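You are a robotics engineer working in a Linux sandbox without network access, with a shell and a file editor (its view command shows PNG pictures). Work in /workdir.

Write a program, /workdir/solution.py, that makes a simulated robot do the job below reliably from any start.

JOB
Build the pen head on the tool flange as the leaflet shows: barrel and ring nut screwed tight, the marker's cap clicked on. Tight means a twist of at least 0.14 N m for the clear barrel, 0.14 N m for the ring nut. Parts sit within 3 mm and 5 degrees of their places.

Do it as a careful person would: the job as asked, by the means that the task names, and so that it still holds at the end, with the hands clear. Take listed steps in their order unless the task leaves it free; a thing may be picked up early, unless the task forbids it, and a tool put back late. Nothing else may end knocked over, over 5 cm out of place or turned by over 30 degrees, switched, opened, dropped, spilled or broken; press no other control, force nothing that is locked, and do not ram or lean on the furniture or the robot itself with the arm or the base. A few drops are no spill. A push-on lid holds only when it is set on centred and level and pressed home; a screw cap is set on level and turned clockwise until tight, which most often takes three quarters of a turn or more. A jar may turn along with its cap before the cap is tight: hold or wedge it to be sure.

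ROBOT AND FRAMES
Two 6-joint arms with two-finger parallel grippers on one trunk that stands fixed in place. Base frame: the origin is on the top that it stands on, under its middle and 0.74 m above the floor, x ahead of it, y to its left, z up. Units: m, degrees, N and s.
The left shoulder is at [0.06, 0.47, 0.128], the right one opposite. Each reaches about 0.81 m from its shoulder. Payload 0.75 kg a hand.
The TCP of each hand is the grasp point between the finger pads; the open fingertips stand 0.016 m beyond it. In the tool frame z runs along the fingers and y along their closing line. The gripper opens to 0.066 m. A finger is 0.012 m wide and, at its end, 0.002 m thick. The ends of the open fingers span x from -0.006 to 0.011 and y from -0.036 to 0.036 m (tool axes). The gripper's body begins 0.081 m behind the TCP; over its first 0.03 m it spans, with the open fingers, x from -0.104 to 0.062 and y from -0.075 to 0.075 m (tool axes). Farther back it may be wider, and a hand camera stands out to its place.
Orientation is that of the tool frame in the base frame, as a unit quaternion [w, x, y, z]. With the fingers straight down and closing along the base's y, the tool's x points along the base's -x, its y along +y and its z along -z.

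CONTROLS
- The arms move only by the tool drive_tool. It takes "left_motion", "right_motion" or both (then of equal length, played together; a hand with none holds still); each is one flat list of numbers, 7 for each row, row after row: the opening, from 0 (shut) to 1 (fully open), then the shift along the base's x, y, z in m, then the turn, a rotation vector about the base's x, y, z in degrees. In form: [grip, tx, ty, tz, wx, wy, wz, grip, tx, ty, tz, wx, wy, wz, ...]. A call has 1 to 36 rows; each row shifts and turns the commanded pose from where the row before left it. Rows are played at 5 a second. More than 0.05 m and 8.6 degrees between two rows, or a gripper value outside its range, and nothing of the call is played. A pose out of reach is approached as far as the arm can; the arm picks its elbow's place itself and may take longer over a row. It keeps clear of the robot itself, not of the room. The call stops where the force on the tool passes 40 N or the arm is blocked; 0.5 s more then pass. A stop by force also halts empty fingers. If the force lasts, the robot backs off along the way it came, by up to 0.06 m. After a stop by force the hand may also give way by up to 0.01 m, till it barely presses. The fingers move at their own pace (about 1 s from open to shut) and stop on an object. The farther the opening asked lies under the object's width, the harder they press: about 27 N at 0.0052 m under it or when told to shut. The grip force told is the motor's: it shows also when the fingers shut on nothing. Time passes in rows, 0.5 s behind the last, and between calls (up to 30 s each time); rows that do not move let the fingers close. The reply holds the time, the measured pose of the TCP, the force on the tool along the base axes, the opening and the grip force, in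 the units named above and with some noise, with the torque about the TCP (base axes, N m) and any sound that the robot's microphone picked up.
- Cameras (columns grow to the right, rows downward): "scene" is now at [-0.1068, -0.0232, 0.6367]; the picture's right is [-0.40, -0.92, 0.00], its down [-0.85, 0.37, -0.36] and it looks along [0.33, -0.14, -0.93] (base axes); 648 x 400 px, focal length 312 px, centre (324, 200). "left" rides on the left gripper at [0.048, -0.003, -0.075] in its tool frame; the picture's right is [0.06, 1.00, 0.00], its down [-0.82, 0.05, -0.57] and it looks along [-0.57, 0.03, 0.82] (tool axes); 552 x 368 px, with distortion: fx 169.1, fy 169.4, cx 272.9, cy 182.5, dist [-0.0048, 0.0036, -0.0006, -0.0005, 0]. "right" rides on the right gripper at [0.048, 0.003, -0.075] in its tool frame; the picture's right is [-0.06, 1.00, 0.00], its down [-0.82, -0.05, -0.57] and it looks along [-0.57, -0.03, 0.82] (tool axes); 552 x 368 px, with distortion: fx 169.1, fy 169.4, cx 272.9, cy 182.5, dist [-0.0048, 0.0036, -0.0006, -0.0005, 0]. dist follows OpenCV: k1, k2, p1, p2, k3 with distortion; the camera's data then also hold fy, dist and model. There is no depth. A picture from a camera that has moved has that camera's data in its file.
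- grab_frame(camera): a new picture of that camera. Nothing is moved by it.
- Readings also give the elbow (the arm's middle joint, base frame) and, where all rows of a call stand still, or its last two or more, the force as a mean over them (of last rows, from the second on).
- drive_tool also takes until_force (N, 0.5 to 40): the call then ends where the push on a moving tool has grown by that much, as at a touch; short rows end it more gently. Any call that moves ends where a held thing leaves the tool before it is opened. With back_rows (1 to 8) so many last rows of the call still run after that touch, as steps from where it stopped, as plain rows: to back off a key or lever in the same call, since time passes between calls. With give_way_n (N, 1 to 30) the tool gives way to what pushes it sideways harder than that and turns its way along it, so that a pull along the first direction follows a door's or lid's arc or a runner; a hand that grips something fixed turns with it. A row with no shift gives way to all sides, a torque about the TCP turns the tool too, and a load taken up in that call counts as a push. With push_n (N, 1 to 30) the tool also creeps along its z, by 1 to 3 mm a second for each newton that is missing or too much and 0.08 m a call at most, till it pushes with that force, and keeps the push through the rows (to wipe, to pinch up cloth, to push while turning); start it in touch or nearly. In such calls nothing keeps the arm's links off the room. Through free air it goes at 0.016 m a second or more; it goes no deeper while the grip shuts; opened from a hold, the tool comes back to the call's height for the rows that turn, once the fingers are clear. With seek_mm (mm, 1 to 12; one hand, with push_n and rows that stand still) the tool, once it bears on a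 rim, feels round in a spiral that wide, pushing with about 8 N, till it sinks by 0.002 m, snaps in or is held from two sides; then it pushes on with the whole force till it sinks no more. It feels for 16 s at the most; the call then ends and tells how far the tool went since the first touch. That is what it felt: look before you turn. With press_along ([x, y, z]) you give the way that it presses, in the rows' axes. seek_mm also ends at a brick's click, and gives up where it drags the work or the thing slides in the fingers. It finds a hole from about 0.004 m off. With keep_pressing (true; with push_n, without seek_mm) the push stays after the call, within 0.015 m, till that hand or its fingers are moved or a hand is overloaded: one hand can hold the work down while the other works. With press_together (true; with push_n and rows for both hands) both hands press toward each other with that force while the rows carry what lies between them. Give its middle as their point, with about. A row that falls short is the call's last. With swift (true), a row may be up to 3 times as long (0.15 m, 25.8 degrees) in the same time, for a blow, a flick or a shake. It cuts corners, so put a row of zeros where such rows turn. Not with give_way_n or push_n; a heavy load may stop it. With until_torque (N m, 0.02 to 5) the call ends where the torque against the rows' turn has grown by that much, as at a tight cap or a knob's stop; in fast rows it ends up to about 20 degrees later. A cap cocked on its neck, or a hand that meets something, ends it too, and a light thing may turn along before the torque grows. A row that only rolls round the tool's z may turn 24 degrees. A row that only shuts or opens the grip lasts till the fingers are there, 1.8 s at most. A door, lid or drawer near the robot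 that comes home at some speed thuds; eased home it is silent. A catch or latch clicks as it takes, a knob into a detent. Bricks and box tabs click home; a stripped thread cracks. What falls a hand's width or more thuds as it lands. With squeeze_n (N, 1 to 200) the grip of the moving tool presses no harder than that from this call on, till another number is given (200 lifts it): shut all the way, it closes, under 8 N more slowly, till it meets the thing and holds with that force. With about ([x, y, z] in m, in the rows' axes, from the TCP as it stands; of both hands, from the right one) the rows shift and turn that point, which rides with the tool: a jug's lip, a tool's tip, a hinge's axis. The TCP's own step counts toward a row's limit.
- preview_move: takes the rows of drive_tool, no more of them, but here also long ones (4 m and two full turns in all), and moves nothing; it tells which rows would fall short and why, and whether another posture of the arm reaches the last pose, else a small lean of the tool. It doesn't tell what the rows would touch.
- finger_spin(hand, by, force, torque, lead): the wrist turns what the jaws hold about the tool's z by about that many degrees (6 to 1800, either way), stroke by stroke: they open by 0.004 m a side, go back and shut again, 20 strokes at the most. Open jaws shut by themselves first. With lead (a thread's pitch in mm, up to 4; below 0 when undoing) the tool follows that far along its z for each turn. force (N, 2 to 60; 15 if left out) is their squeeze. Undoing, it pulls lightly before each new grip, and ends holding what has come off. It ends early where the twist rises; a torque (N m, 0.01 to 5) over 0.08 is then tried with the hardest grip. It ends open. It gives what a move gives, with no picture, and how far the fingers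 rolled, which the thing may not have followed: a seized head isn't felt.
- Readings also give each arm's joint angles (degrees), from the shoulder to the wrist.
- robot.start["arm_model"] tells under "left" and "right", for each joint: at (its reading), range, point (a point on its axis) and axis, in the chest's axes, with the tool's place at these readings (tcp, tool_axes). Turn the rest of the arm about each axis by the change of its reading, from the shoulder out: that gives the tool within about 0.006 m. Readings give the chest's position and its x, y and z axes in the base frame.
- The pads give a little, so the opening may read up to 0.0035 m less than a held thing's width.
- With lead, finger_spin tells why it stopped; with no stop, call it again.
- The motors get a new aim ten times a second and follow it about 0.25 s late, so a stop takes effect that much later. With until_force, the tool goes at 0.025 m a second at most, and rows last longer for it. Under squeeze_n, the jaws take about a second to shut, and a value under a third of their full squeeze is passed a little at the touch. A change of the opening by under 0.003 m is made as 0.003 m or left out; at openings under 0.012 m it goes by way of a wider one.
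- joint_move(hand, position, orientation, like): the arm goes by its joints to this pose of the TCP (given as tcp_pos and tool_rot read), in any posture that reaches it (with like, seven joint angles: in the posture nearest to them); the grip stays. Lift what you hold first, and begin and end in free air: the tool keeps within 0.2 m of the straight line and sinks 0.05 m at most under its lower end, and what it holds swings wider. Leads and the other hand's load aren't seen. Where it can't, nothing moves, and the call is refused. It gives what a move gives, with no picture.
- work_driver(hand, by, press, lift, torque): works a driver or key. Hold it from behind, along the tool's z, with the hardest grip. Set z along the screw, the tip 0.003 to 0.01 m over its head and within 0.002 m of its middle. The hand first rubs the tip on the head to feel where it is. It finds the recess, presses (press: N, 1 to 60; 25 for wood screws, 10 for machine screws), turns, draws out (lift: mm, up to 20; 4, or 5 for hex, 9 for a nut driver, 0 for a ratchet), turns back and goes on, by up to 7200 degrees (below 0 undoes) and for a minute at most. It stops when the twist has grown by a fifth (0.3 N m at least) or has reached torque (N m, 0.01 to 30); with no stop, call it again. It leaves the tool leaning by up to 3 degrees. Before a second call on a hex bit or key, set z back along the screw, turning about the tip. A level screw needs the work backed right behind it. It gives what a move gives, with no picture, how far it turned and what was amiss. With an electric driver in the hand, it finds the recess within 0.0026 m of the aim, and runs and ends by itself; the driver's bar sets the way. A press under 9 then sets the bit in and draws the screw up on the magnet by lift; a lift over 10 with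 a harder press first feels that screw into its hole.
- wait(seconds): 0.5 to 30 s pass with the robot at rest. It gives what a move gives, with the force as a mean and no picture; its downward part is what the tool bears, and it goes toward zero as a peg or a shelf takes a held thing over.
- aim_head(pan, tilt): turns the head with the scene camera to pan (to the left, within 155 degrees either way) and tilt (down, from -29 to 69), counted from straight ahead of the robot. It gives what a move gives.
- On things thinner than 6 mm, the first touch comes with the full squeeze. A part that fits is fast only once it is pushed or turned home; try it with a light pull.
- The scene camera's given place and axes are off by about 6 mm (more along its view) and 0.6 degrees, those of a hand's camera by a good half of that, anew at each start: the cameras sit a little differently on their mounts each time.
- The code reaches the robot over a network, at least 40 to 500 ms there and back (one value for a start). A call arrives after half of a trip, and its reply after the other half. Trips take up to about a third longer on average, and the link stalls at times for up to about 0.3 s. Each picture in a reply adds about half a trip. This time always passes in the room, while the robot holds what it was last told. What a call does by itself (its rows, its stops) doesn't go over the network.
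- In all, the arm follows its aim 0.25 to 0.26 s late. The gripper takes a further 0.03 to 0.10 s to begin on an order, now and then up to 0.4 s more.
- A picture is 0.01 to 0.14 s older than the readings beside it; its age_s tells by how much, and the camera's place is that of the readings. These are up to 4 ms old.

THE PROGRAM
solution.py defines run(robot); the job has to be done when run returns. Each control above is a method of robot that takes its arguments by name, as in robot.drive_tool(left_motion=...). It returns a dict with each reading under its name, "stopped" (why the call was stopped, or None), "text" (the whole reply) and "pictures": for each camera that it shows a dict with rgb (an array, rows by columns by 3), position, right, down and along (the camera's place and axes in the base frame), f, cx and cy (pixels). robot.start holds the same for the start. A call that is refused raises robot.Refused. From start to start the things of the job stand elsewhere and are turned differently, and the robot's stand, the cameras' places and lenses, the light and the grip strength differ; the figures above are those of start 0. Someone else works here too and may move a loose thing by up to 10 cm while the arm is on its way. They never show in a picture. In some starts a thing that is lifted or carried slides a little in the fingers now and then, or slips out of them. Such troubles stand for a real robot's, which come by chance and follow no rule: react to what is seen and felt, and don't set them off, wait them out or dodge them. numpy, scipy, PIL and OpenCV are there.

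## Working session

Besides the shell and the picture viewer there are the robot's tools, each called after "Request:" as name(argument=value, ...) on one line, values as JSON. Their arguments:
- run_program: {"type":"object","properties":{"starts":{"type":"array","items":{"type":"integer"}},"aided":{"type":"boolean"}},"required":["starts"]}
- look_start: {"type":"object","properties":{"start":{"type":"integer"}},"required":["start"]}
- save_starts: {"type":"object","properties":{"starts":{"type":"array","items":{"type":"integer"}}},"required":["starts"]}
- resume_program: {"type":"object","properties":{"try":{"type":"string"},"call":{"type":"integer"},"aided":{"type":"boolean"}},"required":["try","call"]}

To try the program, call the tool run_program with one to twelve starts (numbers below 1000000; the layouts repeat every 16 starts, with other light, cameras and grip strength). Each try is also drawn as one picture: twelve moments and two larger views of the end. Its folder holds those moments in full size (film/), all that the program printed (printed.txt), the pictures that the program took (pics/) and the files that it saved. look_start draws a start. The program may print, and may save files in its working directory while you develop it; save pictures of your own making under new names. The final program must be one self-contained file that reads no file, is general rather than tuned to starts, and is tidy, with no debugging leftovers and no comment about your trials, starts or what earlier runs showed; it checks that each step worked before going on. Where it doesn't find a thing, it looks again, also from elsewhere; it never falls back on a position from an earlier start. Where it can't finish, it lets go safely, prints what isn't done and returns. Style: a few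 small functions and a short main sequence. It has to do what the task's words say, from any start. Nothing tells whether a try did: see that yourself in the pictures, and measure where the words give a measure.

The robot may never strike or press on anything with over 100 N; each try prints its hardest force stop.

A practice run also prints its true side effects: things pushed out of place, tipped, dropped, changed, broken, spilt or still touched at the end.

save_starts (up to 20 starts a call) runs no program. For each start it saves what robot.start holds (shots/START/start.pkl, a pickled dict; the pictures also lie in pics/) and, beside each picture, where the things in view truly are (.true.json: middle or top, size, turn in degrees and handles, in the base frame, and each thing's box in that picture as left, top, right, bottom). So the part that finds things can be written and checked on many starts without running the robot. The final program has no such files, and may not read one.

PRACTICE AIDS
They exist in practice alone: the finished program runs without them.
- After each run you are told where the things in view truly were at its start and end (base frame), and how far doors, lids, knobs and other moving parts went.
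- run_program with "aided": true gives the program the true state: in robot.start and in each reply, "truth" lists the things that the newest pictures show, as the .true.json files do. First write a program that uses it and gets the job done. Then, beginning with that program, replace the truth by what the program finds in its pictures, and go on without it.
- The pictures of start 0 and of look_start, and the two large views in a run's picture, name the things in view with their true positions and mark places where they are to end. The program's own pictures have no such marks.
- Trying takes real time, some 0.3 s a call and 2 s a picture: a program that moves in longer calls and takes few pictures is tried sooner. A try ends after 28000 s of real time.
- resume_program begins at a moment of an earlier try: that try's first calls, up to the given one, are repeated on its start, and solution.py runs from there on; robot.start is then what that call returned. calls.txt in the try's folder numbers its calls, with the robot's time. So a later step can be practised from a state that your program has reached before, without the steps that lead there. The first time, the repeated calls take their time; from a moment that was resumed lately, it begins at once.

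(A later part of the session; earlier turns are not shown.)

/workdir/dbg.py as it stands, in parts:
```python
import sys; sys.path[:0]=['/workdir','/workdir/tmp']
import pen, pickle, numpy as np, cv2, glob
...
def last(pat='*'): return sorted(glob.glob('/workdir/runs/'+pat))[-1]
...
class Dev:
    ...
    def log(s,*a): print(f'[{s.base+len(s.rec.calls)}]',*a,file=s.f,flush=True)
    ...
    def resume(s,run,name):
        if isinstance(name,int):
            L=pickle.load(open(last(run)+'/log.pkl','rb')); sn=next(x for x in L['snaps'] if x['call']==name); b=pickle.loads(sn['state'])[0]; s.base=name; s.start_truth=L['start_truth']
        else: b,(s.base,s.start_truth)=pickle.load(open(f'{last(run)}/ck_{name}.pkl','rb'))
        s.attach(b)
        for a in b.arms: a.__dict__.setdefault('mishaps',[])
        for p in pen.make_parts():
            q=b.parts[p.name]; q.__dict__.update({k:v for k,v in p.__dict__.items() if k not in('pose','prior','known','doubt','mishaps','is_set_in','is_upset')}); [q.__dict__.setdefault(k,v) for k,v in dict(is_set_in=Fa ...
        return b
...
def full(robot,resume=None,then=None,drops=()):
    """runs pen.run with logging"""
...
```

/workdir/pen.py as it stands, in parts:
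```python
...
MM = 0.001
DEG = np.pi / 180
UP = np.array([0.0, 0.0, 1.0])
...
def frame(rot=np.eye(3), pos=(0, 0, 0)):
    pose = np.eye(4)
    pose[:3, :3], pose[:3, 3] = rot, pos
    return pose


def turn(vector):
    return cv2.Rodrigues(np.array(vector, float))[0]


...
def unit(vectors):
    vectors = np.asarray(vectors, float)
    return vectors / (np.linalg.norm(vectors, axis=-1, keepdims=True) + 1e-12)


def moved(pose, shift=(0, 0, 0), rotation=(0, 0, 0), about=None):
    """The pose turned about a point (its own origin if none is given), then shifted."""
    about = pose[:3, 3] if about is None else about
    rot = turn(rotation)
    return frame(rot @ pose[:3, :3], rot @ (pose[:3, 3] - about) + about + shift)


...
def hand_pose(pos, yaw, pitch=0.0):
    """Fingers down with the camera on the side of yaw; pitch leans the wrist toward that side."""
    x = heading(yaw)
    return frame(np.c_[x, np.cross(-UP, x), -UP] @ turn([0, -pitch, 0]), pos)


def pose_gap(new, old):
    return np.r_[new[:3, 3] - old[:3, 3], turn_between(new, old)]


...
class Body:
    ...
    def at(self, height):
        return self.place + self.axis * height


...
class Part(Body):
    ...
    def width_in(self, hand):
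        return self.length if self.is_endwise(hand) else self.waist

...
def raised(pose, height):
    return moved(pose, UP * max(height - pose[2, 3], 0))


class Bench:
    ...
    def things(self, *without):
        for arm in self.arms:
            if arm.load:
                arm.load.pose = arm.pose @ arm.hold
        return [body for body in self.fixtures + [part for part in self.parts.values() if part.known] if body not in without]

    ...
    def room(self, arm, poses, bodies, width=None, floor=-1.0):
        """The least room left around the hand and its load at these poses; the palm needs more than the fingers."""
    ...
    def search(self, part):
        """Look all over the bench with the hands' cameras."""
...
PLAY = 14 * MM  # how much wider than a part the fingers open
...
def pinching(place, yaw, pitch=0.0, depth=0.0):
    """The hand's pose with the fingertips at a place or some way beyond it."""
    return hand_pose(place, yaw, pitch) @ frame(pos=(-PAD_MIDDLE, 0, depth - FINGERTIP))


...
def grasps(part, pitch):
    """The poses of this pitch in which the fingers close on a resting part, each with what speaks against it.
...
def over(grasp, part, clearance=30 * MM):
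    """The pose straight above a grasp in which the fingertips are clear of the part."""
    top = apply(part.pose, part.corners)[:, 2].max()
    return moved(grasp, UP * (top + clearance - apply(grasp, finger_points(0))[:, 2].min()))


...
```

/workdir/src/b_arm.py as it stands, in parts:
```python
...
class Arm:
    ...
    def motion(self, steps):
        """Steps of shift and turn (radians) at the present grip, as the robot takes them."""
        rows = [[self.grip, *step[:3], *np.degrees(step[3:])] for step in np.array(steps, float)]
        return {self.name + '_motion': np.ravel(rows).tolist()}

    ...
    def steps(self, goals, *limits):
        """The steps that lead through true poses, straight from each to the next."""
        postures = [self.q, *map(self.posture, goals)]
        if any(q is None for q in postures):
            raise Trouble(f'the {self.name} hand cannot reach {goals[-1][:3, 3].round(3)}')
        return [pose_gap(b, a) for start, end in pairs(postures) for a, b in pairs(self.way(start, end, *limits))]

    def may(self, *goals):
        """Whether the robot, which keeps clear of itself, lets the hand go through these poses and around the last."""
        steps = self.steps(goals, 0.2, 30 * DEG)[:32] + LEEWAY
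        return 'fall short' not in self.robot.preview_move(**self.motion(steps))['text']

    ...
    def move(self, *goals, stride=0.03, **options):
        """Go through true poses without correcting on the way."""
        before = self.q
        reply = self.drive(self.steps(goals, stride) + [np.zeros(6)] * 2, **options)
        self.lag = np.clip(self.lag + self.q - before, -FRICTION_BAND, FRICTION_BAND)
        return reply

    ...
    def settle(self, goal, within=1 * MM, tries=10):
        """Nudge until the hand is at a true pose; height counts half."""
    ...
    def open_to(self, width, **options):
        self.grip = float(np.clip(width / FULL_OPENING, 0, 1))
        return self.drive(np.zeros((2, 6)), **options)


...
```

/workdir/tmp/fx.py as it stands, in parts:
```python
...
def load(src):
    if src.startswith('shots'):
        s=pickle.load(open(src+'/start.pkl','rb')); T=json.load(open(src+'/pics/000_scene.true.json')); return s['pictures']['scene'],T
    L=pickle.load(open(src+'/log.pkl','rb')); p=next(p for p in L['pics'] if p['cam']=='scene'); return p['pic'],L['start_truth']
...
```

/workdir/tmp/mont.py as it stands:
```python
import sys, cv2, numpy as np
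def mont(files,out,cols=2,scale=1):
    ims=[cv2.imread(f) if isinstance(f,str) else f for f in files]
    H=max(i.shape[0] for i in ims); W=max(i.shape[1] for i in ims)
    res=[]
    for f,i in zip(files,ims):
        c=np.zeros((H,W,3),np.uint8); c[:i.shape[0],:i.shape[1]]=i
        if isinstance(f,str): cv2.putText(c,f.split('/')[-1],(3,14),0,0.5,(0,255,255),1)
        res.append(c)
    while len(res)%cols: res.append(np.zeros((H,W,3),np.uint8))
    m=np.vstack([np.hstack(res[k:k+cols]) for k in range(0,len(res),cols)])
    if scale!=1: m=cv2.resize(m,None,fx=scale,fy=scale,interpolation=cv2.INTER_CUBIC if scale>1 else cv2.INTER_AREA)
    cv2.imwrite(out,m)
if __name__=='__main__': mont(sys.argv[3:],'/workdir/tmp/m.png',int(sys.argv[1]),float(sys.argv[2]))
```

```bash
cd /workdir && cat > tmp/pv.py <<'E'
import sys; sys.path[:0]=['/workdir']
from dbg import *
import collections,re
L=pickle.load(open(last('057_start649')+'/log.pkl','rb'))
C=collections.Counter()
for i,(n,k,r,tag) in enumerate(L['calls']):
    if n=='preview_move':
        C[re.sub(r'[-\d.]+','#',r['text'])[:420]]+=1
for t,c in C.most_common(8): print(c,t,'\n')
for i in (1300,1679,1822,1823,1824,1825): print(i,L['calls'][i-1][0],L['calls'][i-1][2]['text'][:700],'\n', np.reshape(list(L['calls'][i-1][1].values())[0],(-1,7)).round(3) if i>1822 else '')
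E
python tmp/pv.py
```

```text
2700 right hand would fall short: row #, #, #, #, #, # (row #: the arm would meet the robot's body; short by # m and # degrees; no clear posture reaches the last pose from here) 

139 right hand would fall short: row #, #, #, #, #, # (row #: the arm would meet the robot's body; short by # m and # degrees; no clear posture reaches the last pose from here; it does with the tool turned by [#, #, #] degrees about the base axes) 

96 right hand would fall short: row #, #, #, #, # (row #: the arm would meet the robot's body; short by # m and # degrees; no clear posture reaches the last pose from here; it does with the tool turned by [#, #, #] degrees about the base axes) 

95 every row is in reach 

81 right hand would fall short: row #, #, #, #, #, #, # (row #: the arm would meet the robot's body; short by # m and # degrees; no clear posture reaches the last pose from here) 

33 right hand would fall short: row #, #, #, #, # (row #: the arm would meet the robot's body; short by # m and # degrees; no clear posture reaches the last pose from here) 

33 right hand would fall short: row # (row #: the arm would meet the robot's body; short by # m and # degrees; no clear posture reaches the last pose from here; it does with the tool turned by [#, #, #] degrees about the base axes) 

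23 right hand would fall short: row #, #, #, #, #, #, #, # (row #: the arm would meet the robot's body; short by # m and # degrees; no clear posture reaches the last pose from here) 

1300 preview_move right hand would fall short: row 5, 6, 7, 8, 9, 10 (row 5: the arm would meet the robot's body; short by 0.025 m and 0.0 degrees; no clear posture reaches the last pose from here; it does with the tool turned by [-30.0, 1.0, 0.0] degrees about the base axes) 
 
1679 preview_move every row is in reach 
 
1822 preview_move right hand would fall short: row 7, 8, 9, 10, 11, 12 (row 7: the arm would meet the robot's body; short by 0.03 m and 0.0 degrees; no clear posture reaches the last pose from here) 
 
1823 preview_move every row is in reach 
 [[  0.82  -0.    -0.    -0.    13.79  -2.66 -19.04]
 [  0.82  -0.     0.    -0.05   0.02   0.05   0.08]
 [  0.82   0.01   0.    -0.     0.     0.     0.  ]
 [  0.82  -0.01   0.01   0.     0.     0.     0.  ]
 [  0.82  -0.01  -0.01   0.     0.     0.     0.  ]
 [  0.82   0.01  -0.01   0.     0.     0.     0.  ]]
1824 drive_tool clock: 1093.5
left_tcp_pos: [0.1574, 0.3262, 0.2843]
left_tool_rot: [-0.012, 0.365, 0.93, -0.039]
left_force: [0.1, 0.3, 0.0]
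left_mean force: [-0.12, 0.06, -0.32]
left_moment: [0.02, -0.02, -0.01]
left_grip_width: 0.0572
left_gripper_force: 0.0
left_joint angles: [50.6, -34.6, 0.0, 110.2, 4.7, 103.3, 8.8]
left_elbow: [-0.0169, 0.5637, 0.4091]
right_tcp_pos: [0.115, -0.3587, 0.0696]
right_tool_rot: [-0.115, -0.565, 0.812, -0.092]
right_force: [0.5, 2.2, -0.1]
right_mean force: [0.52, 2.65, 0.21]
right_moment: [-0.06, 0.01, 0.05]
right_grip_width: 0.0538
right_gripper_force: 0.0
right_joint angles: [66.9, -24.1, 0.0, 147.6, -2.0, 73.4, -2.0]
right_elbow: [0.0331, -0.5331, 0.4259]
right joints 
 [[ 0.82 -0.   -0.   -0.    4.66 -0.79 -6.25]
 [ 0.82 -0.   -0.   -0.    4.59 -0.88 -6.36]
 [ 0.82 -0.   -0.   -0.    4.53 -0.96 -6.44]
 [ 0.82  0.    0.    0.    0.    0.    0.  ]
 [ 0.82  0.    0.    0.    0.    0.    0.  ]]
1825 drive_tool clock: 1094.8
left_tcp_pos: [0.1574, 0.3262, 0.2843]
left_tool_rot: [-0.012, 0.365, 0.93, -0.039]
left_force: [0.0, 0.5, 0.8]
left_moment: [-0.04, -0.02, -0.02]
left_grip_width: 0.0572
left_gripper_force: 0.0
left_joint angles: [50.6, -34.6, 0.0, 110.2, 4.7, 103.3, 8.8]
left_elbow: [-0.0169, 0.5637, 0.4091]
right_tcp_pos: [0.1139, -0.3594, 0.0512]
right_tool_rot: [-0.117, -0.555, 0.819, -0.088]
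right_force: [1.1, 0.4, 1.7]
right_moment: [-0.03, 0.04, 0.01]
right_grip_width: 0.0538
right_gripper_force: 0.1
right_joint angles: [66.1, -21.4, 0.0, 149.9, -1.4, 68.3, -1.4]
right_elbow: [0.0379, -0.5189, 0.4288]
right hand out of reach, approached as far as the arm can: row 4 (row 4: the arm would 
 [[ 0.82 -0.   -0.   -0.01 -0.07  0.1  -0.31]
 [ 0.82 -0.   -0.   -0.01 -0.07  0.1  -0.31]
 [ 0.82 -0.   -0.   -0.01 -0.07  0.1  -0.31]
 [ 0.82 -0.   -0.   -0.01 -0.07  0.1  -0.31]]
```

```bash
cd /workdir && grep -n "MARK pre_nut$" runs/057_start649/out.txt; cat > tmp/n9.py <<'E'
import sys; sys.path[:0]=['/workdir']
from dbg import *
b=pickle.load(open(last('057_start649')+'/ck_pre_nut_1158.pkl','rb'))[0]
nut=b.parts['nut']; nut.pose=frame(pos=b.flange.place+[-0.0095,-0.3285,0]); nut.known=True
arm=b.arms[1]; print(np.degrees(arm.offsets), np.degrees(arm.limits).T, nut.place)
bodies=b.things(nut)
yaws=list(range(0,360,10)); print('    ',' '.join(f'{y:3d}' for y in yaws))
for pitch in range(-60,61,5):
    row=[]
    G=grasps(nut,pitch*DEG); k=len(G)//36
    for i,y in enumerate(yaws):
        g=G[i*k][1]; poses=[over(g,nut),moved(g,-UP*2*MM)]
        if not all(map(arm.can,poses)): row.append('  .'); continue
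        r=b.room(arm,poses,bodies,nut.width_in(g)+PLAY)*1000
        row.append(f'{r:3.0f}' if r>-2 else '  x')
    print(f'{pitch:4d}',' '.join(row))
E
python tmp/n9.py
```

```text
265:[530] MARK pre_nut
[-0.39  0.41 -0.22  0.43 -1.69 -2.11] [[-175. -104.    2. -175. -105. -175.]
 [ 175.   70.  178.  175.  126.  175.]] [ 0.12 -0.36 -0.  ]
       0  10  20  30  40  50  60  70  80  90 100 110 120 130 140 150 160 170 180 190 200 210 220 230 240 250 260 270 280 290 300 310 320 330 340 350
 -60   x   x   x   .   .   .   .   .   .   .   .   x   x   x   x   x   x   x   x   x   x   x   x   x   x   x   x   x   x   x   x   x   x   x   x   x
 -55   x   x   x   .   .   .   .   .   .   .   .   x   x   x   x   x   x   x   x   x   x   x   x   x   x   x   x   x   x   x   x   x   x   x   x   x
 -50   x   x   x   .   .   .   .   .   .   .   .   x   x   x   x   x   x   x   x   x   x   x   x   x   x   x   x   x   x   x   x   x   x   x   x   x
 -45   x   x   .   .   .   .   .   .   .   .   .   x   x   x   x   x   0   0   0   0   x   x   x   x   x   x   x   x   x   x   x   0   0   0   x   x
 -40   x   x   .   .   .   .   .   .   .   .   .   .   x   x   x   x   2   2   4  -0   x   x   x   x   x   x   x   x   x   x   x   5   3  -2   x   x
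 -35   x   x   .   .   .   .   .   .   .   .   .   .   x   x   x   x   x   2   4   1   x   x   x   x   x   x   x   x   x   x   x   4   3   x   x   x
 -30   x   x   .   .   .   .   .   .   .   .   .   x   x   x   x   x   x   2   3   0   x  -2  -0   x   x   x   x   x   4   x   x   3   0   x   x   x
 -25   x   x   .   .   .   .   .   .   .   .   .   x   x   x   x   x   x   x   2   1   x   6   5   x   x   x   x  -1   7   3   x   3   x   x   x   x
 -20   x   x   x   .   .   .   .   .   .   .   .   x   x   x   x   x   x   x   1   2   3  14   4   x   x   x   x  -0  12   8  -0  -1   x   x   x   x
 -15   x   x   x   x   x   .   .   .   .   x   x   x   x   x   x   x   x   x   x   4   7  12   7  -2  -2  -2  -2   3  11   7   4   x   x   x   x   x
 -10   x   x   x   x   x   x   .   .   x   x   x   x   x   x   x   x   x   x   x  -0   9  13  10   8   8   8   7  10  11   8   x   x   x   x   x   x
  -5   x   x   x   x   x   x   .   .   x   x   x   x   x   x   x   x   x   x   x   x   3   8   4   1   0   1  -0   4   9   1   x   x   x   x   x   x
   0   x   x   x   x   x   x   .   .   x   x   x   x   x   x   x   x   x   x   x   x   x   1   x   x   x   x   x  -1   1   x   x   x   x   x   x   x
   5   x   x   x   x   x   x   .   .   .   x   x   x   x   x   x   x   x   x   x   x   x   x   x   x   x   x   x   x   x   x   x   x   x   x   x   x
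  10   x  -2   x   x   x   .   .   .   .   x   x   x   x   x   x   x   x   x   x   x   x   x   x   x   x   x   x   x   x   x   x   x   x   x   x   x
  15   x   3   x   x   x   .   .   .   .   x   x   x   2   x   x   x   x   x   x   x   x   x   x   x   .   .   x   x   x   x   x   x   x   x   x   x
  20  -0   2   x   x   x   .   .   .   .   .   x   x   2   x   x   x   x   x   x   x   x   .   .   .   .   .   .   .   x   x   x   x   x   x   x   x
  25   4   1   x   x   .   .   .   .   .   .   x   2   x   5   x   x   x   x   x   x   x   .   .   .   .   .   .   .   .   x   x   x   x   x   x   x
  30   5   1   x  -0   .   .   .   .   .   .   .  -2   x   5  -1   x   x   x   x   x   .   .   .   .   .   .   .   .   .   x   x   x   x   x   x   1
  35   5   0   x   .   .   .   .   .   .   .   .   .   x   5   3   x   x   x   x   x   .   .   .   .   .   .   .   .   .   .   x   x   x   x   x   2
  40   5   0   x   .   .   .   .   .   .   .   .   .   x   5   3   x   x   x   x   x   .   .   .   .   .   .   .   .   .   .   x   x   x   x   0   2
  45   5   1   .   .   .   .   .   .   .   .   .   .   .   6   4   2   x   x   x   x   .   .   .   .   .   .   .   .   .   x   x   x   x   x   3   3
  50   5   1   .   .   .   .   .   .   .   .   .   .   .   .   .   3   x   x   x   x   .   .   .   .   .   .   .   .   .   x   x   x   x   x   3   3
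  55   1   .   .   .   .   .   .   .   .   .   .   .   .   .   .   .   .   .   .   .   .   .   .   .   .   .   .   .   .   .   x   x   x  -2   1   1
  60   .   .   .   .   .   .   .   .   .   .   .   .   .   .   .   .   .   .   .   .   .   .   .   .   .   .   .   .   .   .   .   .   .   .   .   .
```

```bash
cd /workdir && cat > solution.py <<'E'
import sys; sys.path[:0]=['/workdir','/workdir/tmp']
import dbg, pen, pickle
from dbg import *
def then(d,b):
    nut=b.parts['nut']; nut.pose=frame(pos=b.flange.place+[-0.0095,-0.3285,0]); nut.known=True
    arm=b.arms[1]; bodies=b.things(nut); data=[]
    arm.open_to(0.054)
    arm.move(hand_pose([0.14,-0.30,0.2],270*DEG))
    for pitch in range(-50,56,5):
        G=grasps(nut,pitch*DEG); k=len(G)//36; row=[]
        for i in range(36):
            g=G[i*k][1]; poses=[over(g,nut),moved(g,-UP*2*MM)]
            if not all(map(arm.can,poses)): row.append('   '); continue
            r=b.room(arm,poses,bodies,nut.width_in(g)+PLAY)*1000
            if r<-4: row.append('   '); continue
            to=unit((arm.shoulder-g[:3,3])*[1,1,0]); best=None
            for m in (0,5,10,15,20,30,-5,-10,-20):
                if m<0 and best is not None: break
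                if m>0 and best is None: continue
                P=[moved(p,to*m*MM) for p in poses]
                try: s1=arm.steps([raised(moved(P[0],-to*0.04),0.15),P[0]],0.2,30*DEG)
                except Trouble: break
                down=pose_gap(P[1],P[0])/6
                t=d.rec.preview_move(**arm.motion(s1+[down]*6))['text']; ok='fall short' not in t
                data.append((pitch,i*10,m,P,len(s1),t))
                if ok: best=m
                if ok and m<0 or not ok and m>0: break
            row.append(f'{best:3d}' if best is not None else '  x')
        d.log(f'{pitch:4d}',' '.join(row))
    pickle.dump(data,open('data.pkl','wb'))
def run(robot): dbg.full(robot,resume=('057_start649','pre_nut'),then=then)
E
```

```text
(no output)
```

Request:
resume_program(try="057_start649", call=530, aided=true)

```text
start 649: the program ran to its end; ended at 783 s after 519 calls; force stops 0; side effects: none; picture: runs/058_start649/film.png
truly, at the start (base frame, m): long spring middle [0.135, 0.184, 0.012], turned -130.0 degrees; brass plunger middle [0.088, 0.107, 0.012], turned 111.0 degrees; purple ink marker middle [0.147, -0.2, 0.068], turned -90.0 degrees; guide bush middle [0.158, 0.081, 0.008], turned 36.0 degrees; clear barrel middle [0.088, -0.15, 0.017], turned -65.0 degrees; ring nut middle [0.108, -0.358, 0.01], turned 6.0 degrees; purple marker cap middle [0.148, -0.26, 0.057], turned -90.0 degrees; leaflet middle [0.348, -0.01, 0.133], turned -89.0 degrees
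truly, at the end (base frame, m): long spring middle [0.116, -0.03, 0.044], turned -100.0 degrees; brass plunger middle [0.118, -0.03, 0.068], turned 164.0 degrees; purple ink marker middle [0.117, -0.03, 0.126], turned -137.0 degrees; guide bush middle [0.117, -0.031, 0.122], turned 75.0 degrees; clear barrel middle [0.117, -0.03, 0.072], turned -76.0 degrees; ring nut middle [0.108, -0.358, 0.01], turned 6.0 degrees; purple marker cap middle [0.148, -0.26, 0.057], turned -90.0 degrees; leaflet middle [0.348, -0.01, 0.133], turned -89.0 degrees
```

```bash
cd /workdir && cp pen.py solution.py && python -c "print('         ',' '.join(f'{y:3d}' for y in range(0,360,10)))"; sed 's/^\[[0-9]*\]/    /' runs/058_start649/out.txt
```

```text
            0  10  20  30  40  50  60  70  80  90 100 110 120 130 140 150 160 170 180 190 200 210 220 230 240 250 260 270 280 290 300 310 320 330 340 350
      -50                                                                                                                                                
      -45                                                                   x   x   x -20                                             -20   x   x        
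      -40                                                                   x   x   x -20                                             -20   x   x        
      -35                                                                       x   x   x                                  -5         -20   x            
      -30                                                                       x   x   x     -20 -20                   0  -5 -10       x   x            
      -25                                                                       x   x   x     -20 -20                   0 -10 -20       x                
      -20                                                                           x   x   x   x -20                  -5 -20 -20   x   x                
      -15                                                                               x   x   x -20 -10  -5   0   0 -10 -20   x   x                    
      -10                                                                               x   x   x   x -20 -10   0  -5 -20 -20   x   x                    
       -5                                                                                   x   x   x -20 -20 -10 -10 -20   x   x                        
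        0                                                                                       x   x                   x   x                            
        5                                                                                                                                                
       10       x                                                                                                                                        
       15       x                                           x                                                                                            
       20   x   x                                     -20   x   x                                                                                        
       25   x   x   x                                 -20       x                                                                                        
       30   x   x     -20                             -20       x   x                                                                                   x
       35   x   x                                             -20   x                                                                                   x
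       40   x   x                                             -20   x   x                                                                           x   x
       45   x -20                                             -20   x   x                                                                           x   x
       50   x -20                                                       x                                                                       x   x   x
       55   x                                                                                                                                   x   x   x
     END real 64s cpu 15s
```

```bash
cd /workdir && cat > tmp/n9b.py <<'E'
import pickle,re,numpy as np
D=pickle.load(open('runs/058_start649/data.pkl','rb'))
for pitch,yaw,m,P,n,t in D:
    if 230<=yaw<=280 and 'fall' in t and m>=-10:
        rows=re.search(r'row ([\d, ]+)\(',t).group(1); rows=[int(x)-n for x in rows.replace(',',' ').split()]
        print(pitch,yaw,m,(P[0][2,3]*1000).round(),(P[1][2,3]*1000).round(),rows,re.search(r'\((.*?);(.*?);',t+';;').groups())
E
python tmp/n9b.py | cut -c1-170
```

```text
-35 280 0 66.0 18.0 [0, 1, 2, 3, 4, 5, 6] ("row 3: the arm would meet the robot's body", ' short by 0.006 m and 0.0 degrees')
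-30 270 5 67.0 19.0 [0, 1, 2, 3, 4, 5, 6] ("row 3: the arm would meet the robot's body", ' short by 0.009 m and 0.0 degrees')
-30 280 0 67.0 19.0 [0, 1, 2, 3, 4, 5, 6] ("row 3: the arm would meet the robot's body", ' short by 0.01 m and 0.0 degrees')
-25 270 5 67.0 18.0 [0, 1, 2, 3, 4, 5, 6] ("row 2: the arm would meet the robot's body", ' short by 0.009 m and 0.0 degrees')
-25 280 0 67.0 18.0 [0, 1, 2, 3, 4, 5, 6] ("row 2: the arm would meet the robot's body", ' short by 0.01 m and 0.0 degrees')
-25 280 -5 67.0 18.0 [5, 6] ("row 7: the arm would meet the robot's body", ' short by 0.007 m and 0.0 degrees')
-20 270 0 67.0 18.0 [4, 5, 6] ("row 6: the arm would meet the robot's body", ' short by 0.005 m and 0.0 degrees')
-20 280 0 67.0 18.0 [0, 1, 2, 3, 4, 5, 6] ("row 2: the arm would meet the robot's body", ' short by 0.01 m and 0.0 degrees')
-20 280 -5 67.0 18.0 [1, 2, 3, 4, 5, 6] ("row 3: the arm would meet the robot's body", ' short by 0.005 m and 0.0 degrees')
-20 280 -10 67.0 18.0 [5, 6] ("row 7: the arm would meet the robot's body", ' short by 0.006 m and 0.0 degrees')
-15 230 0 68.0 18.0 [0, 1, 2, 3, 4, 5, 6] ("row 3: the arm would meet the robot's body", ' short by 0.017 m and 0.0 degrees')
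-15 230 -5 68.0 18.0 [0, 1, 2, 3, 4, 5, 6] ("row 3: the arm would meet the robot's body", ' short by 0.006 m and 0.0 degrees')
-15 240 0 68.0 18.0 [0, 1, 2, 3, 4, 5, 6] ("row 3: the arm would meet the robot's body", ' short by 0.007 m and 0.0 degrees')
-15 250 5 68.0 18.0 [0, 1, 2, 3, 4, 5, 6] ("row 2: the arm would meet the robot's body", ' short by 0.009 m and 0.0 degrees')
-15 260 5 68.0 18.0 [4, 5, 6] ("row 6: the arm would meet the robot's body", ' short by 0.008 m and 0.0 degrees')
-15 270 0 68.0 18.0 [1, 2, 3, 4, 5, 6] ("row 3: the arm would meet the robot's body", ' short by 0.01 m and 0.0 degrees')
-15 270 -5 68.0 18.0 [4, 5, 6] ("row 6: the arm would meet the robot's body", ' short by 0.005 m and 0.0 degrees')
-15 280 0 68.0 18.0 [0, 1, 2, 3, 4, 5, 6] ("row 2: the arm would meet the robot's body", ' short by 0.012 m and 0.0 degrees')
-15 280 -5 68.0 18.0 [0, 1, 2, 3, 4, 5, 6] ("row 2: the arm would meet the robot's body", ' short by 0.004 m and 0.0 degrees')
-15 280 -10 68.0 18.0 [3, 4, 5, 6] ("row 5: the arm would meet the robot's body", ' short by 0.005 m and 0.0 degrees')
-10 230 0 68.0 25.0 [0, 1, 2, 3, 4, 5, 6] ("row 3: the arm would meet the robot's body", ' short by 0.014 m and 0.0 degrees')
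-10 230 -5 68.0 25.0 [1, 2, 3, 4, 5, 6] ("row 4: the arm would meet the robot's body", ' short by 0.009 m and 0.0 degrees')
-10 230 -10 68.0 25.0 [6] ("row 9: the arm would meet the robot's body", ' short by 0.01 m and 0.0 degrees')
-10 240 0 68.0 25.0 [0, 1, 2, 3, 4, 5, 6] ("row 3: the arm would meet the robot's body", ' short by 0.004 m and 0.0 degrees')
-10 240 -5 68.0 25.0 [6] ("row 9: the arm would meet the robot's body", ' short by 0.005 m and 0.0 degrees')
-10 250 5 68.0 25.0 [0, 1, 2, 3, 4, 5, 6] ("row 2: the arm would meet the robot's body", ' short by 0.006 m and 0.0 degrees')
-10 260 0 68.0 25.0 [5, 6] ("row 7: the arm would meet the robot's body", ' short by 0.01 m and 0.0 degrees')
-10 270 0 68.0 25.0 [0, 1, 2, 3, 4, 5, 6] ("row 2: the arm would meet the robot's body", ' short by 0.004 m and 0.0 degrees')
-10 270 -5 68.0 25.0 [3, 4, 5, 6] ("row 5: the arm would meet the robot's body", ' short by 0.004 m and 0.0 degrees')
-10 270 -10 68.0 25.0 [5, 6] ("row 7: the arm would meet the robot's body", ' short by 0.006 m and 0.0 degrees')
-10 280 0 68.0 25.0 [0, 1, 2, 3, 4, 5, 6] ("row 2: the arm would meet the robot's body", ' short by 0.011 m and 0.0 degrees')
-10 280 -5 68.0 25.0 [0, 1, 2, 3, 4, 5, 6] ("row 2: the arm would meet the robot's body", ' short by 0.004 m and 0.0 degrees')
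-10 280 -10 68.0 25.0 [2, 3, 4, 5, 6] ("row 4: the arm would meet the robot's body", ' short by 0.006 m and 0.0 degrees')
-5 230 0 68.0 24.0 [0, 1, 2, 3, 4, 5, 6] ("row 3: the arm would meet the robot's body", ' short by 0.016 m and 0.0 degrees')
-5 230 -5 68.0 24.0 [0, 1, 2, 3, 4, 5, 6] ("row 3: the arm would meet the robot's body", ' short by 0.007 m and 0.0 degrees')
-5 230 -10 68.0 24.0 [2, 3, 4, 5, 6] ("row 5: the arm would meet the robot's body", ' short by 0.004 m and 0.0 degrees')
-5 240 0 68.0 24.0 [0, 1, 2, 3, 4, 5, 6] ("row 2: the arm would meet the robot's body", ' short by 0.007 m and 0.0 degrees')
-5 240 -5 68.0 24.0 [4, 5, 6] ("row 6: the arm would meet the robot's body", ' short by 0.004 m and 0.0 degrees')
-5 240 -10 68.0 24.0 [6] ("row 8: the arm would meet the robot's body", ' short by 0.009 m and 0.0 degrees')
-5 250 0 68.0 24.0 [5, 6] ("row 7: the arm would meet the robot's body", ' short by 0.009 m and 0.0 degrees')
-5 250 -5 68.0 24.0 [6] ("row 8: the arm would meet the robot's body", ' short by 0.004 m and 0.0 degrees')
-5 260 0 68.0 24.0 [2, 3, 4, 5, 6] ("row 4: the arm would meet the robot's body", ' short by 0.009 m and 0.0 degrees')
-5 260 -5 68.0 24.0 [4, 5, 6] ("row 6: the arm would meet the robot's body", ' short by 0.005 m and 0.0 degrees')
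-5 270 0 68.0 24.0 [0, 1, 2, 3, 4, 5, 6] ("row 2: the arm would meet the robot's body", ' short by 0.009 m and 0.0 degrees')
-5 270 -5 68.0 24.0 [1, 2, 3, 4, 5, 6] ("row 3: the arm would meet the robot's body", ' short by 0.008 m and 0.0 degrees')
-5 270 -10 68.0 24.0 [4, 5, 6] ("row 6: the arm would meet the robot's body", ' short by 0.01 m and 0.0 degrees')
-5 280 0 68.0 24.0 [0, 1, 2, 3, 4, 5, 6] ("row 2: the arm would meet the robot's body", ' short by 0.014 m and 0.0 degrees')
-5 280 -5 68.0 24.0 [0, 1, 2, 3, 4, 5, 6] ("row 2: the arm would meet the robot's body", ' short by 0.009 m and 0.0 degrees')
-5 280 -10 68.0 24.0 [1, 2, 3, 4, 5, 6] ("row 3: the arm would meet the robot's body", ' short by 0.009 m and 0.0 degrees')
0 270 0 68.0 24.0 [0, 1, 2, 3, 4, 5, 6] ("row 2: the arm would meet the robot's body", ' short by 0.013 m and 0.0 degrees')
0 270 -5 68.0 24.0 [0, 1, 2, 3, 4, 5, 6] ("row 2: the arm would meet the robot's body", ' short by 0.006 m and 0.0 degrees')
0 270 -10 68.0 24.0 [1, 2, 3, 4, 5, 6] ("row 3: the arm would meet the robot's body", ' short by 0.005 m and 0.0 degrees')
0 280 0 68.0 24.0 [0, 1, 2, 3, 4, 5, 6] ("row 2: the arm would meet the robot's body", ' short by 0.017 m and 0.0 degrees')
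0 280 -5 68.0 24.0 [0, 1, 2, 3, 4, 5, 6] ("row 2: the arm would meet the robot's body", ' short by 0.011 m and 0.0 degrees')
0 280 -10 68.0 24.0 [0, 1, 2, 3, 4, 5, 6] ("row 2: the arm would meet the robot's body", ' short by 0.006 m and 0.0 degrees')
```

```bash
cd /workdir
cat > solution.py <<'E'
import sys; sys.path[:0]=['/workdir','/workdir/tmp']
import dbg, pen, pickle
from dbg import *
def then(d,b):
    nut=b.parts['nut']; nut.pose=frame(pos=b.flange.place+[-0.0095,-0.3285,0]); nut.known=True
    arm=b.arms[1]; d.log('offsets',np.degrees(arm.offsets).round(1),b.flange.place*1000)
    arm.open_to(0.054)
    arm.move(hand_pose([0.14,-0.30,0.22],270*DEG)); arm.settle(hand_pose([0.14,-0.30,0.21],270*DEG))
    b.parts['marker'].known=False; bodies=b.things(nut); nocap=b.things(nut,b.parts['cap'])
    for pitch in range(-35,0,5):
        row=[]
        for yaw in range(240,281,5):
            p=pitch*DEG; place=nut.at(nut.pinch + 0.7 * 11*MM * abs(np.sin(p)))
            g=pinching(place,yaw*DEG,p,1.5*MM*(pitch<-12)); poses=[over(g,nut),moved(g,-UP*2*MM)]
            r=b.room(arm,poses,bodies,0.054)*1000; r2=b.room(arm,poses,nocap,0.054)*1000
            if r2<-2 or not all(map(arm.can,poses)): row.append('    '); continue
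            to=unit((arm.shoulder-g[:3,3])*[1,1,0]); lo,hi=-24,40
            while hi-lo>2:
                m=(lo+hi)/2; P=[moved(p,to*m*MM) for p in poses]
                try: s1=arm.steps([raised(moved(P[0],-to*0.04),0.15),P[0]],0.2,30*DEG)
                except Trouble: hi=m; continue
                ok='fall short' not in d.rec.preview_move(**arm.motion(s1+[pose_gap(P[1],P[0])/4]*4))['text']
                lo,hi=(m,hi) if ok else (lo,m)
            row.append(f'{lo:3.0f}'+('c' if r<-2 else ' '))
        d.log(f'{pitch:4d}',' '.join(row))
def run(robot): dbg.full(robot,then=then)
E
```

```text
(no output)
```

Request:
run_program(starts=[665,681,697,713,729,745,761,777], aided=true)

```text
start 665: the program ran to its end; ended at 82 s after 319 calls; force stops 0; side effects: none; picture: runs/059_start665/film.png
truly, at the start (base frame, m): long spring middle [0.135, 0.184, 0.012], turned -130.0 degrees; brass plunger middle [0.088, 0.107, 0.012], turned 111.0 degrees; purple ink marker middle [0.147, -0.2, 0.068], turned -90.0 degrees; guide bush middle [0.158, 0.081, 0.008], turned 36.0 degrees; clear barrel middle [0.088, -0.15, 0.017], turned -65.0 degrees; ring nut middle [0.108, -0.358, 0.01], turned 6.0 degrees; purple marker cap middle [0.148, -0.26, 0.057], turned -90.0 degrees; leaflet middle [0.348, -0.01, 0.133], turned -89.0 degrees
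truly, at the end (base frame, m): long spring middle [0.135, 0.184, 0.012], turned -130.0 degrees; brass plunger middle [0.088, 0.107, 0.012], turned 111.0 degrees; purple ink marker middle [0.147, -0.2, 0.068], turned -90.0 degrees; guide bush middle [0.158, 0.081, 0.008], turned 36.0 degrees; clear barrel middle [0.088, -0.15, 0.017], turned -65.0 degrees; ring nut middle [0.108, -0.358, 0.01], turned 6.0 degrees; purple marker cap middle [0.148, -0.26, 0.057], turned -90.0 degrees; leaflet middle [0.348, -0.01, 0.133], turned -89.0 degrees
truly, parts that move: light switch rocker turns from -7 (shut) to 7 (open) degrees: 7 at the start, 7 to 7 on the way, 7 at the end

start 681: the program ran to its end; ended at 218 s after 319 calls; force stops 0; side effects: none; picture: runs/059_start681/film.png
truly, at the start (base frame, m): long spring middle [0.135, 0.184, 0.012], turned -130.0 degrees; brass plunger middle [0.088, 0.107, 0.012], turned 111.0 degrees; purple ink marker middle [0.147, -0.2, 0.068], turned -90.0 degrees; guide bush middle [0.158, 0.081, 0.008], turned 36.0 degrees; clear barrel middle [0.088, -0.15, 0.017], turned -65.0 degrees; ring nut middle [0.108, -0.358, 0.01], turned 6.0 degrees; purple marker cap middle [0.148, -0.26, 0.057], turned -90.0 degrees; leaflet middle [0.348, -0.01, 0.133], turned -89.0 degrees
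truly, at the end (base frame, m): long spring middle [0.135, 0.184, 0.012], turned -130.0 degrees; brass plunger middle [0.088, 0.107, 0.012], turned 111.0 degrees; purple ink marker middle [0.147, -0.2, 0.068], turned -90.0 degrees; guide bush middle [0.158, 0.081, 0.008], turned 36.0 degrees; clear barrel middle [0.088, -0.15, 0.017], turned -65.0 degrees; ring nut middle [0.108, -0.358, 0.01], turned 6.0 degrees; purple marker cap middle [0.148, -0.26, 0.057], turned -90.0 degrees; leaflet middle [0.348, -0.01, 0.133], turned -89.0 degrees
truly, parts that move: light switch rocker turns from -7 (shut) to 7 (open) degrees: 7 at the start, 7 to 7 on the way, 7 at the end

start 697: the program ran to its end; ended at 148 s after 319 calls; force stops 0; side effects: none; picture: runs/059_start697/film.png
truly, at the start (base frame, m): long spring middle [0.135, 0.184, 0.012], turned -130.0 degrees; brass plunger middle [0.088, 0.107, 0.012], turned 111.0 degrees; purple ink marker middle [0.147, -0.2, 0.068], turned -90.0 degrees; guide bush middle [0.158, 0.081, 0.008], turned 36.0 degrees; clear barrel middle [0.088, -0.15, 0.017], turned -65.0 degrees; ring nut middle [0.108, -0.358, 0.01], turned 6.0 degrees; purple marker cap middle [0.148, -0.26, 0.057], turned -90.0 degrees
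truly, at the end (base frame, m): long spring middle [0.135, 0.184, 0.012], turned -130.0 degrees; brass plunger middle [0.088, 0.107, 0.012], turned 111.0 degrees; purple ink marker middle [0.147, -0.2, 0.068], turned -90.0 degrees; guide bush middle [0.158, 0.081, 0.008], turned 36.0 degrees; clear barrel middle [0.088, -0.15, 0.017], turned -65.0 degrees; ring nut middle [0.108, -0.358, 0.01], turned 6.0 degrees; purple marker cap middle [0.148, -0.26, 0.057], turned -90.0 degrees; leaflet middle [0.348, -0.01, 0.133], turned -89.0 degrees
truly, parts that move: light switch rocker turns from -7 (shut) to 7 (open) degrees: 7 at the start, 7 to 7 on the way, 7 at the end

start 713: the program ran to its end; ended at 115 s after 314 calls; force stops 0; side effects: none; picture: runs/059_start713/film.png
truly, at the start (base frame, m): long spring middle [0.135, 0.184, 0.012], turned -130.0 degrees; brass plunger middle [0.088, 0.107, 0.012], turned 111.0 degrees; purple ink marker middle [0.147, -0.2, 0.068], turned -90.0 degrees; guide bush middle [0.158, 0.081, 0.008], turned 36.0 degrees; clear barrel middle [0.088, -0.15, 0.017], turned -65.0 degrees; ring nut middle [0.108, -0.358, 0.01], turned 6.0 degrees; purple marker cap middle [0.148, -0.26, 0.057], turned -90.0 degrees; leaflet middle [0.348, -0.01, 0.133], turned -89.0 degrees
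truly, at the end (base frame, m): long spring middle [0.135, 0.184, 0.012], turned -130.0 degrees; brass plunger middle [0.088, 0.107, 0.012], turned 111.0 degrees; purple ink marker middle [0.147, -0.2, 0.068], turned -90.0 degrees; guide bush middle [0.158, 0.081, 0.008], turned 36.0 degrees; clear barrel middle [0.088, -0.15, 0.017], turned -65.0 degrees; ring nut middle [0.108, -0.358, 0.01], turned 6.0 degrees; purple marker cap middle [0.148, -0.26, 0.057], turned -90.0 degrees; leaflet middle [0.348, -0.01, 0.133], turned -89.0 degrees
truly, parts that move: light switch rocker turns from -7 (shut) to 7 (open) degrees: 7 at the start, 7 to 7 on the way, 7 at the end

start 729: the program ran to its end; ended at 155 s after 314 calls; force stops 0; side effects: none; picture: runs/059_start729/film.png
truly, at the start (base frame, m): long spring middle [0.135, 0.184, 0.012], turned -130.0 degrees; brass plunger middle [0.088, 0.107, 0.012], turned 111.0 degrees; purple ink marker middle [0.147, -0.2, 0.068], turned -90.0 degrees; guide bush middle [0.158, 0.081, 0.008], turned 36.0 degrees; clear barrel middle [0.088, -0.15, 0.017], turned -65.0 degrees; ring nut middle [0.108, -0.358, 0.01], turned 6.0 degrees; purple marker cap middle [0.148, -0.26, 0.057], turned -90.0 degrees
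truly, at the end (base frame, m): long spring middle [0.135, 0.184, 0.012], turned -130.0 degrees; brass plunger middle [0.088, 0.107, 0.012], turned 111.0 degrees; purple ink marker middle [0.147, -0.2, 0.068], turned -90.0 degrees; guide bush middle [0.158, 0.081, 0.008], turned 36.0 degrees; clear barrel middle [0.088, -0.15, 0.017], turned -65.0 degrees; ring nut middle [0.108, -0.358, 0.01], turned 6.0 degrees; purple marker cap middle [0.148, -0.26, 0.057], turned -90.0 degrees; leaflet middle [0.348, -0.01, 0.133], turned -89.0 degrees
truly, parts that move: light switch rocker turns from -7 (shut) to 7 (open) degrees: 7 at the start, 7 to 7 on the way, 7 at the end

start 745: the program ran to its end; ended at 157 s after 314 calls; force stops 0; side effects: none; picture: runs/059_start745/film.png
truly, at the start (base frame, m): long spring middle [0.135, 0.184, 0.012], turned -130.0 degrees; brass plunger middle [0.088, 0.107, 0.012], turned 111.0 degrees; purple ink marker middle [0.147, -0.2, 0.068], turned -90.0 degrees; guide bush middle [0.158, 0.081, 0.008], turned 36.0 degrees; clear barrel middle [0.088, -0.15, 0.017], turned -65.0 degrees; ring nut middle [0.108, -0.358, 0.01], turned 6.0 degrees; purple marker cap middle [0.148, -0.26, 0.057], turned -90.0 degrees; leaflet middle [0.348, -0.01, 0.133], turned -89.0 degrees
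truly, at the end (base frame, m): long spring middle [0.135, 0.184, 0.012], turned -130.0 degrees; brass plunger middle [0.088, 0.107, 0.012], turned 111.0 degrees; purple ink marker middle [0.147, -0.2, 0.068], turned -90.0 degrees; guide bush middle [0.158, 0.081, 0.008], turned 36.0 degrees; clear barrel middle [0.088, -0.15, 0.017], turned -65.0 degrees; ring nut middle [0.108, -0.358, 0.01], turned 6.0 degrees; purple marker cap middle [0.148, -0.26, 0.057], turned -90.0 degrees; leaflet middle [0.348, -0.01, 0.133], turned -89.0 degrees
truly, parts that move: light switch rocker turns from -7 (shut) to 7 (open) degrees: 7 at the start, 7 to 7 on the way, 7 at the end

start 761: the program ran to its end; ended at 88 s after 319 calls; force stops 0; side effects: none; picture: runs/059_start761/film.png
truly, at the start (base frame, m): long spring middle [0.135, 0.184, 0.012], turned -130.0 degrees; brass plunger middle [0.088, 0.107, 0.012], turned 111.0 degrees; purple ink marker middle [0.147, -0.2, 0.068], turned -90.0 degrees; guide bush middle [0.158, 0.081, 0.008], turned 36.0 degrees; clear barrel middle [0.088, -0.15, 0.017], turned -65.0 degrees; ring nut middle [0.108, -0.358, 0.01], turned 6.0 degrees; purple marker cap middle [0.148, -0.26, 0.057], turned -90.0 degrees; light switch rocker middle [0.435, -0.63, 0.403], turned to 7.0 degrees (shut -7.0, open 7.0); leaflet middle [0.348, -0.01, 0.133], turned -89.0 degrees
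truly, at the end (base frame, m): long spring middle [0.135, 0.184, 0.012], turned -130.0 degrees; brass plunger middle [0.088, 0.107, 0.012], turned 111.0 degrees; purple ink marker middle [0.147, -0.2, 0.068], turned -90.0 degrees; guide bush middle [0.158, 0.081, 0.008], turned 36.0 degrees; clear barrel middle [0.088, -0.15, 0.017], turned -65.0 degrees; ring nut middle [0.108, -0.358, 0.01], turned 6.0 degrees; purple marker cap middle [0.148, -0.26, 0.057], turned -90.0 degrees; leaflet middle [0.348, -0.01, 0.133], turned -89.0 degrees
truly, parts that move: light switch rocker turns from -7 (shut) to 7 (open) degrees: 7 at the start, 7 to 7 on the way, 7 at the end

start 777: the program ran to its end; ended at 166 s after 314 calls; force stops 0; side effects: none; picture: runs/059_start777/film.png
truly, at the start (base frame, m): long spring middle [0.135, 0.184, 0.012], turned -130.0 degrees; brass plunger middle [0.088, 0.107, 0.012], turned 111.0 degrees; purple ink marker middle [0.147, -0.2, 0.068], turned -90.0 degrees; guide bush middle [0.158, 0.081, 0.008], turned 36.0 degrees; clear barrel middle [0.088, -0.15, 0.017], turned -65.0 degrees; ring nut middle [0.108, -0.358, 0.01], turned 6.0 degrees; purple marker cap middle [0.148, -0.26, 0.057], turned -90.0 degrees; light switch rocker middle [0.435, -0.63, 0.403], turned to 7.0 degrees (shut -7.0, open 7.0)
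truly, at the end (base frame, m): long spring middle [0.135, 0.184, 0.012], turned -130.0 degrees; brass plunger middle [0.088, 0.107, 0.012], turned 111.0 degrees; purple ink marker middle [0.147, -0.2, 0.068], turned -90.0 degrees; guide bush middle [0.158, 0.081, 0.008], turned 36.0 degrees; clear barrel middle [0.088, -0.15, 0.017], turned -65.0 degrees; ring nut middle [0.108, -0.358, 0.01], turned 6.0 degrees; purple marker cap middle [0.148, -0.26, 0.057], turned -90.0 degrees; leaflet middle [0.348, -0.01, 0.133], turned -89.0 degrees
truly, parts that move: light switch rocker turns from -7 (shut) to 7 (open) degrees: 7 at the start, 7 to 7 on the way, 7 at the end
```

```bash
cd /workdir && cp pen.py solution.py; echo "      240  245  250  255  260  265  270  275  280"; for r in runs/059*; do echo $r; sed 's/^\[[0-9]*\] //' $r/out.txt | grep -v "survey\|settle\|END"; done
```

```text
      240  245  250  255  260  265  270  275  280
runs/059_start665
offsets [-0.3  0.7 -0.4  0.5 -1.6 -2.1] [125.16 -27.24  -0.  ]
 -35                                      2   -2c
 -30  -2c   0c   4c   4c   6c   4c   2   -2   -4 
 -25  -2c   0c   2c   4c   6c   4c   0   -2   -6 
 -20  -2c  -2c   0c   2c   4    2   -2   -8  -12 
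 -15  -4   -2    0    2    0   -4   -8  -12  -16 
 -10  -8   -6   -2    0   -6  -10  -14  -18  -22 
  -5 -16  -12   -8   -6  -12  -16  -20  -24  -24 
runs/059_start681
offsets [-0.2  0.4 -0.2  0.5 -1.7 -2. ] [124.06 -27.83   0.  ]
 -35                                      2   -2c
 -30  -2c   0c   2c   4c   6c   4c   2    0   -2 
 -25  -2c   0c   2c   4c   4c   2c   0   -2   -6 
 -20  -4c  -2c   0c   4c   4    2   -4   -8  -12 
 -15  -4   -2    0    4    0   -4  -10  -14  -18 
 -10  -8   -6   -2   -2   -6  -10  -14  -18  -22 
  -5 -16  -12   -8   -8  -12  -16  -20  -24  -24 
runs/059_start697
offsets [-0.4  0.5 -0.2  0.4 -1.8 -1.9] [126.26 -27.48   0.  ]
 -35                                      4    0c
 -30   0c   4c   6c   6c   8c   6c   4    0   -2 
 -25   0c   2c   4c   6c   6c   4c   2    0   -4 
 -20   0c   0c   4c   6c   6    2   -2   -6  -10 
 -15  -2    0    2    6    2   -2   -8  -12  -16 
 -10  -4   -2    2    0   -4   -8  -12  -16  -20 
  -5 -12   -8   -6   -6  -10  -14  -18  -22  -24 
runs/059_start713
offsets [-0.3  0.4 -0.2  0.5 -1.8 -2. ] [125.1  -27.72  -0.  ]
 -35                                           0c
 -30   0c   2c   6c   6c   6c   4c   2    0   -2 
 -25   0c   2c   2c   4c   6c   4c   2   -2   -6 
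 -20   0c   0    2c   4c   4    2   -2   -6  -10 
 -15  -4    0    2    4    2   -2   -8  -12  -16 
 -10  -6   -4    0    0   -4   -8  -12  -16  -20 
  -5 -12  -10   -6   -6  -10  -14  -18  -22  -24 
runs/059_start729
offsets [-0.3  0.6 -0.5  0.7 -1.5 -1.7] [123.41 -26.98   0.  ]
 -35                                           0c
 -30  -2c   2c   4c   6c   6c   4c   2    0   -2 
 -25  -2c   0c   2c   4c   6c   4c   2   -2   -6 
 -20  -2c   0    2c   4c   4    2   -4   -8  -12 
 -15  -4   -2    2    4    0   -4   -8  -14  -16 
 -10  -8   -4   -2    0   -6  -10  -14  -18  -22 
  -5 -14  -12   -8   -8  -12  -16  -20  -24  -24 
runs/059_start745
offsets [-0.3  0.4 -0.2  0.5 -1.6 -2.2] [125.01 -27.45   0.  ]
 -35                                           0c
 -30  -2c   2c   4c   6c   6c   4c   4    0   -2 
 -25  -2c   0c   2c   4c   6c   4c   2    0   -6 
 -20  -2c   0c   2c   4c   6    2   -2   -6  -10 
 -15  -4   -2    2    4    2   -4   -8  -12  -16 
 -10  -8   -6   -2    0   -4   -8  -14  -18  -20 
  -5 -14  -12   -8   -6  -10  -14  -18  -22  -24 
runs/059_start761
offsets [-0.5  0.3 -0.1  0.5 -1.7 -2.1] [125.96 -28.3    0.  ]
 -35                                      2    0c
 -30   0c   2c   4c   6c   6c   4c   2    0   -2 
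 -25   0c   2c   4c   6c   6c   4c   2   -2   -6 
 -20  -2c   0c   2c   4c   6    2   -2   -6  -10 
 -15  -4    0    2    4    2   -4   -8  -12  -16 
 -10  -6   -4    0    0   -4  -10  -14  -18  -20 
  -5 -14  -10   -6   -6  -10  -16  -20  -22  -24 
runs/059_start777
offsets [-0.3  0.6 -0.2  0.7 -1.7 -2. ] [124.01 -27.81  -0.  ]
 -35                                           0c
 -30   0c   2c   6c   6c   8c   6c   4    0   -2 
 -25   0c   2c   2c   6c   6c   4c   2    0   -4 
 -20   0c   0c   2c   4c   6    4   -2   -6  -10 
 -15  -2    0    2    4    2   -2   -6  -10  -14 
 -10  -6   -4    0    2   -4   -8  -12  -16  -20 
  -5 -12  -10   -6   -4  -10  -14  -18  -22  -24 
```

```bash
cd /workdir && cat > tmp/pv2.py <<'E'
import sys; sys.path[:0]=['/workdir']
from dbg import *
import collections,re
C=collections.Counter(); N=[]
for run in sorted(glob.glob('runs/05[567]*')):
    L=pickle.load(open(run+'/log.pkl','rb')); prev=None; n=0
    for i,(name,k,r,tag) in enumerate(L['calls']):
        if name!='preview_move': prev=None; continue
        n+=1
        rows=np.reshape(list(k.values())[0],(-1,7)); end=rows[:,1:4].sum(0); R=np.eye(3)
        for x in rows: R=turn(np.radians(x[4:]))@R
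        ok='fall short' not in r['text']
        if prev and ok and np.linalg.norm(prev[0]-end)<1e-4 and np.abs(prev[1]-R).max()<1e-3: C[re.sub(r'[-\d.]+','#',prev[2].split('(',1)[1])[:300]]+=1
        prev=None if ok else (end,R,r['text'])
    N.append((run[5:],n,len(L['calls'])))
for t,c in C.most_common(8): print(c,t,'\n')
print(N)
E
python tmp/pv2.py
```

```text
2 row #: the arm would meet the robot's body; short by # m and # degrees; no clear posture reaches the last pose from here; it does with the tool turned by [#, #, #] degrees about the base axes) 

2 row #: the arm would meet the robot's body; short by # m and # degrees; another posture of the arm reaches the last pose) 

[('055_start601', 277, 998), ('055_start603', 60, 713), ('055_start606', 199, 897), ('055_start617', 284, 1072), ('055_start619', 73, 787), ('055_start635', 73, 794), ('056_start640', 276, 1138), ('056_start641', 159, 1235), ('056_start642', 113, 1125), ('056_start643', 288, 1663), ('056_start644', 851, 2018), ('056_start645', 263, 1009), ('056_start646', 266, 1056), ('056_start647', 177, 616), ('057_start647', 74, 853), ('057_start648', 109, 1152), ('057_start649', 3281, 4102), ('057_start650', 72, 807), ('057_start651', 188, 1443), ('057_start652', 67, 743), ('057_start653', 94, 969), ('057_start654', 92, 997)]
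```

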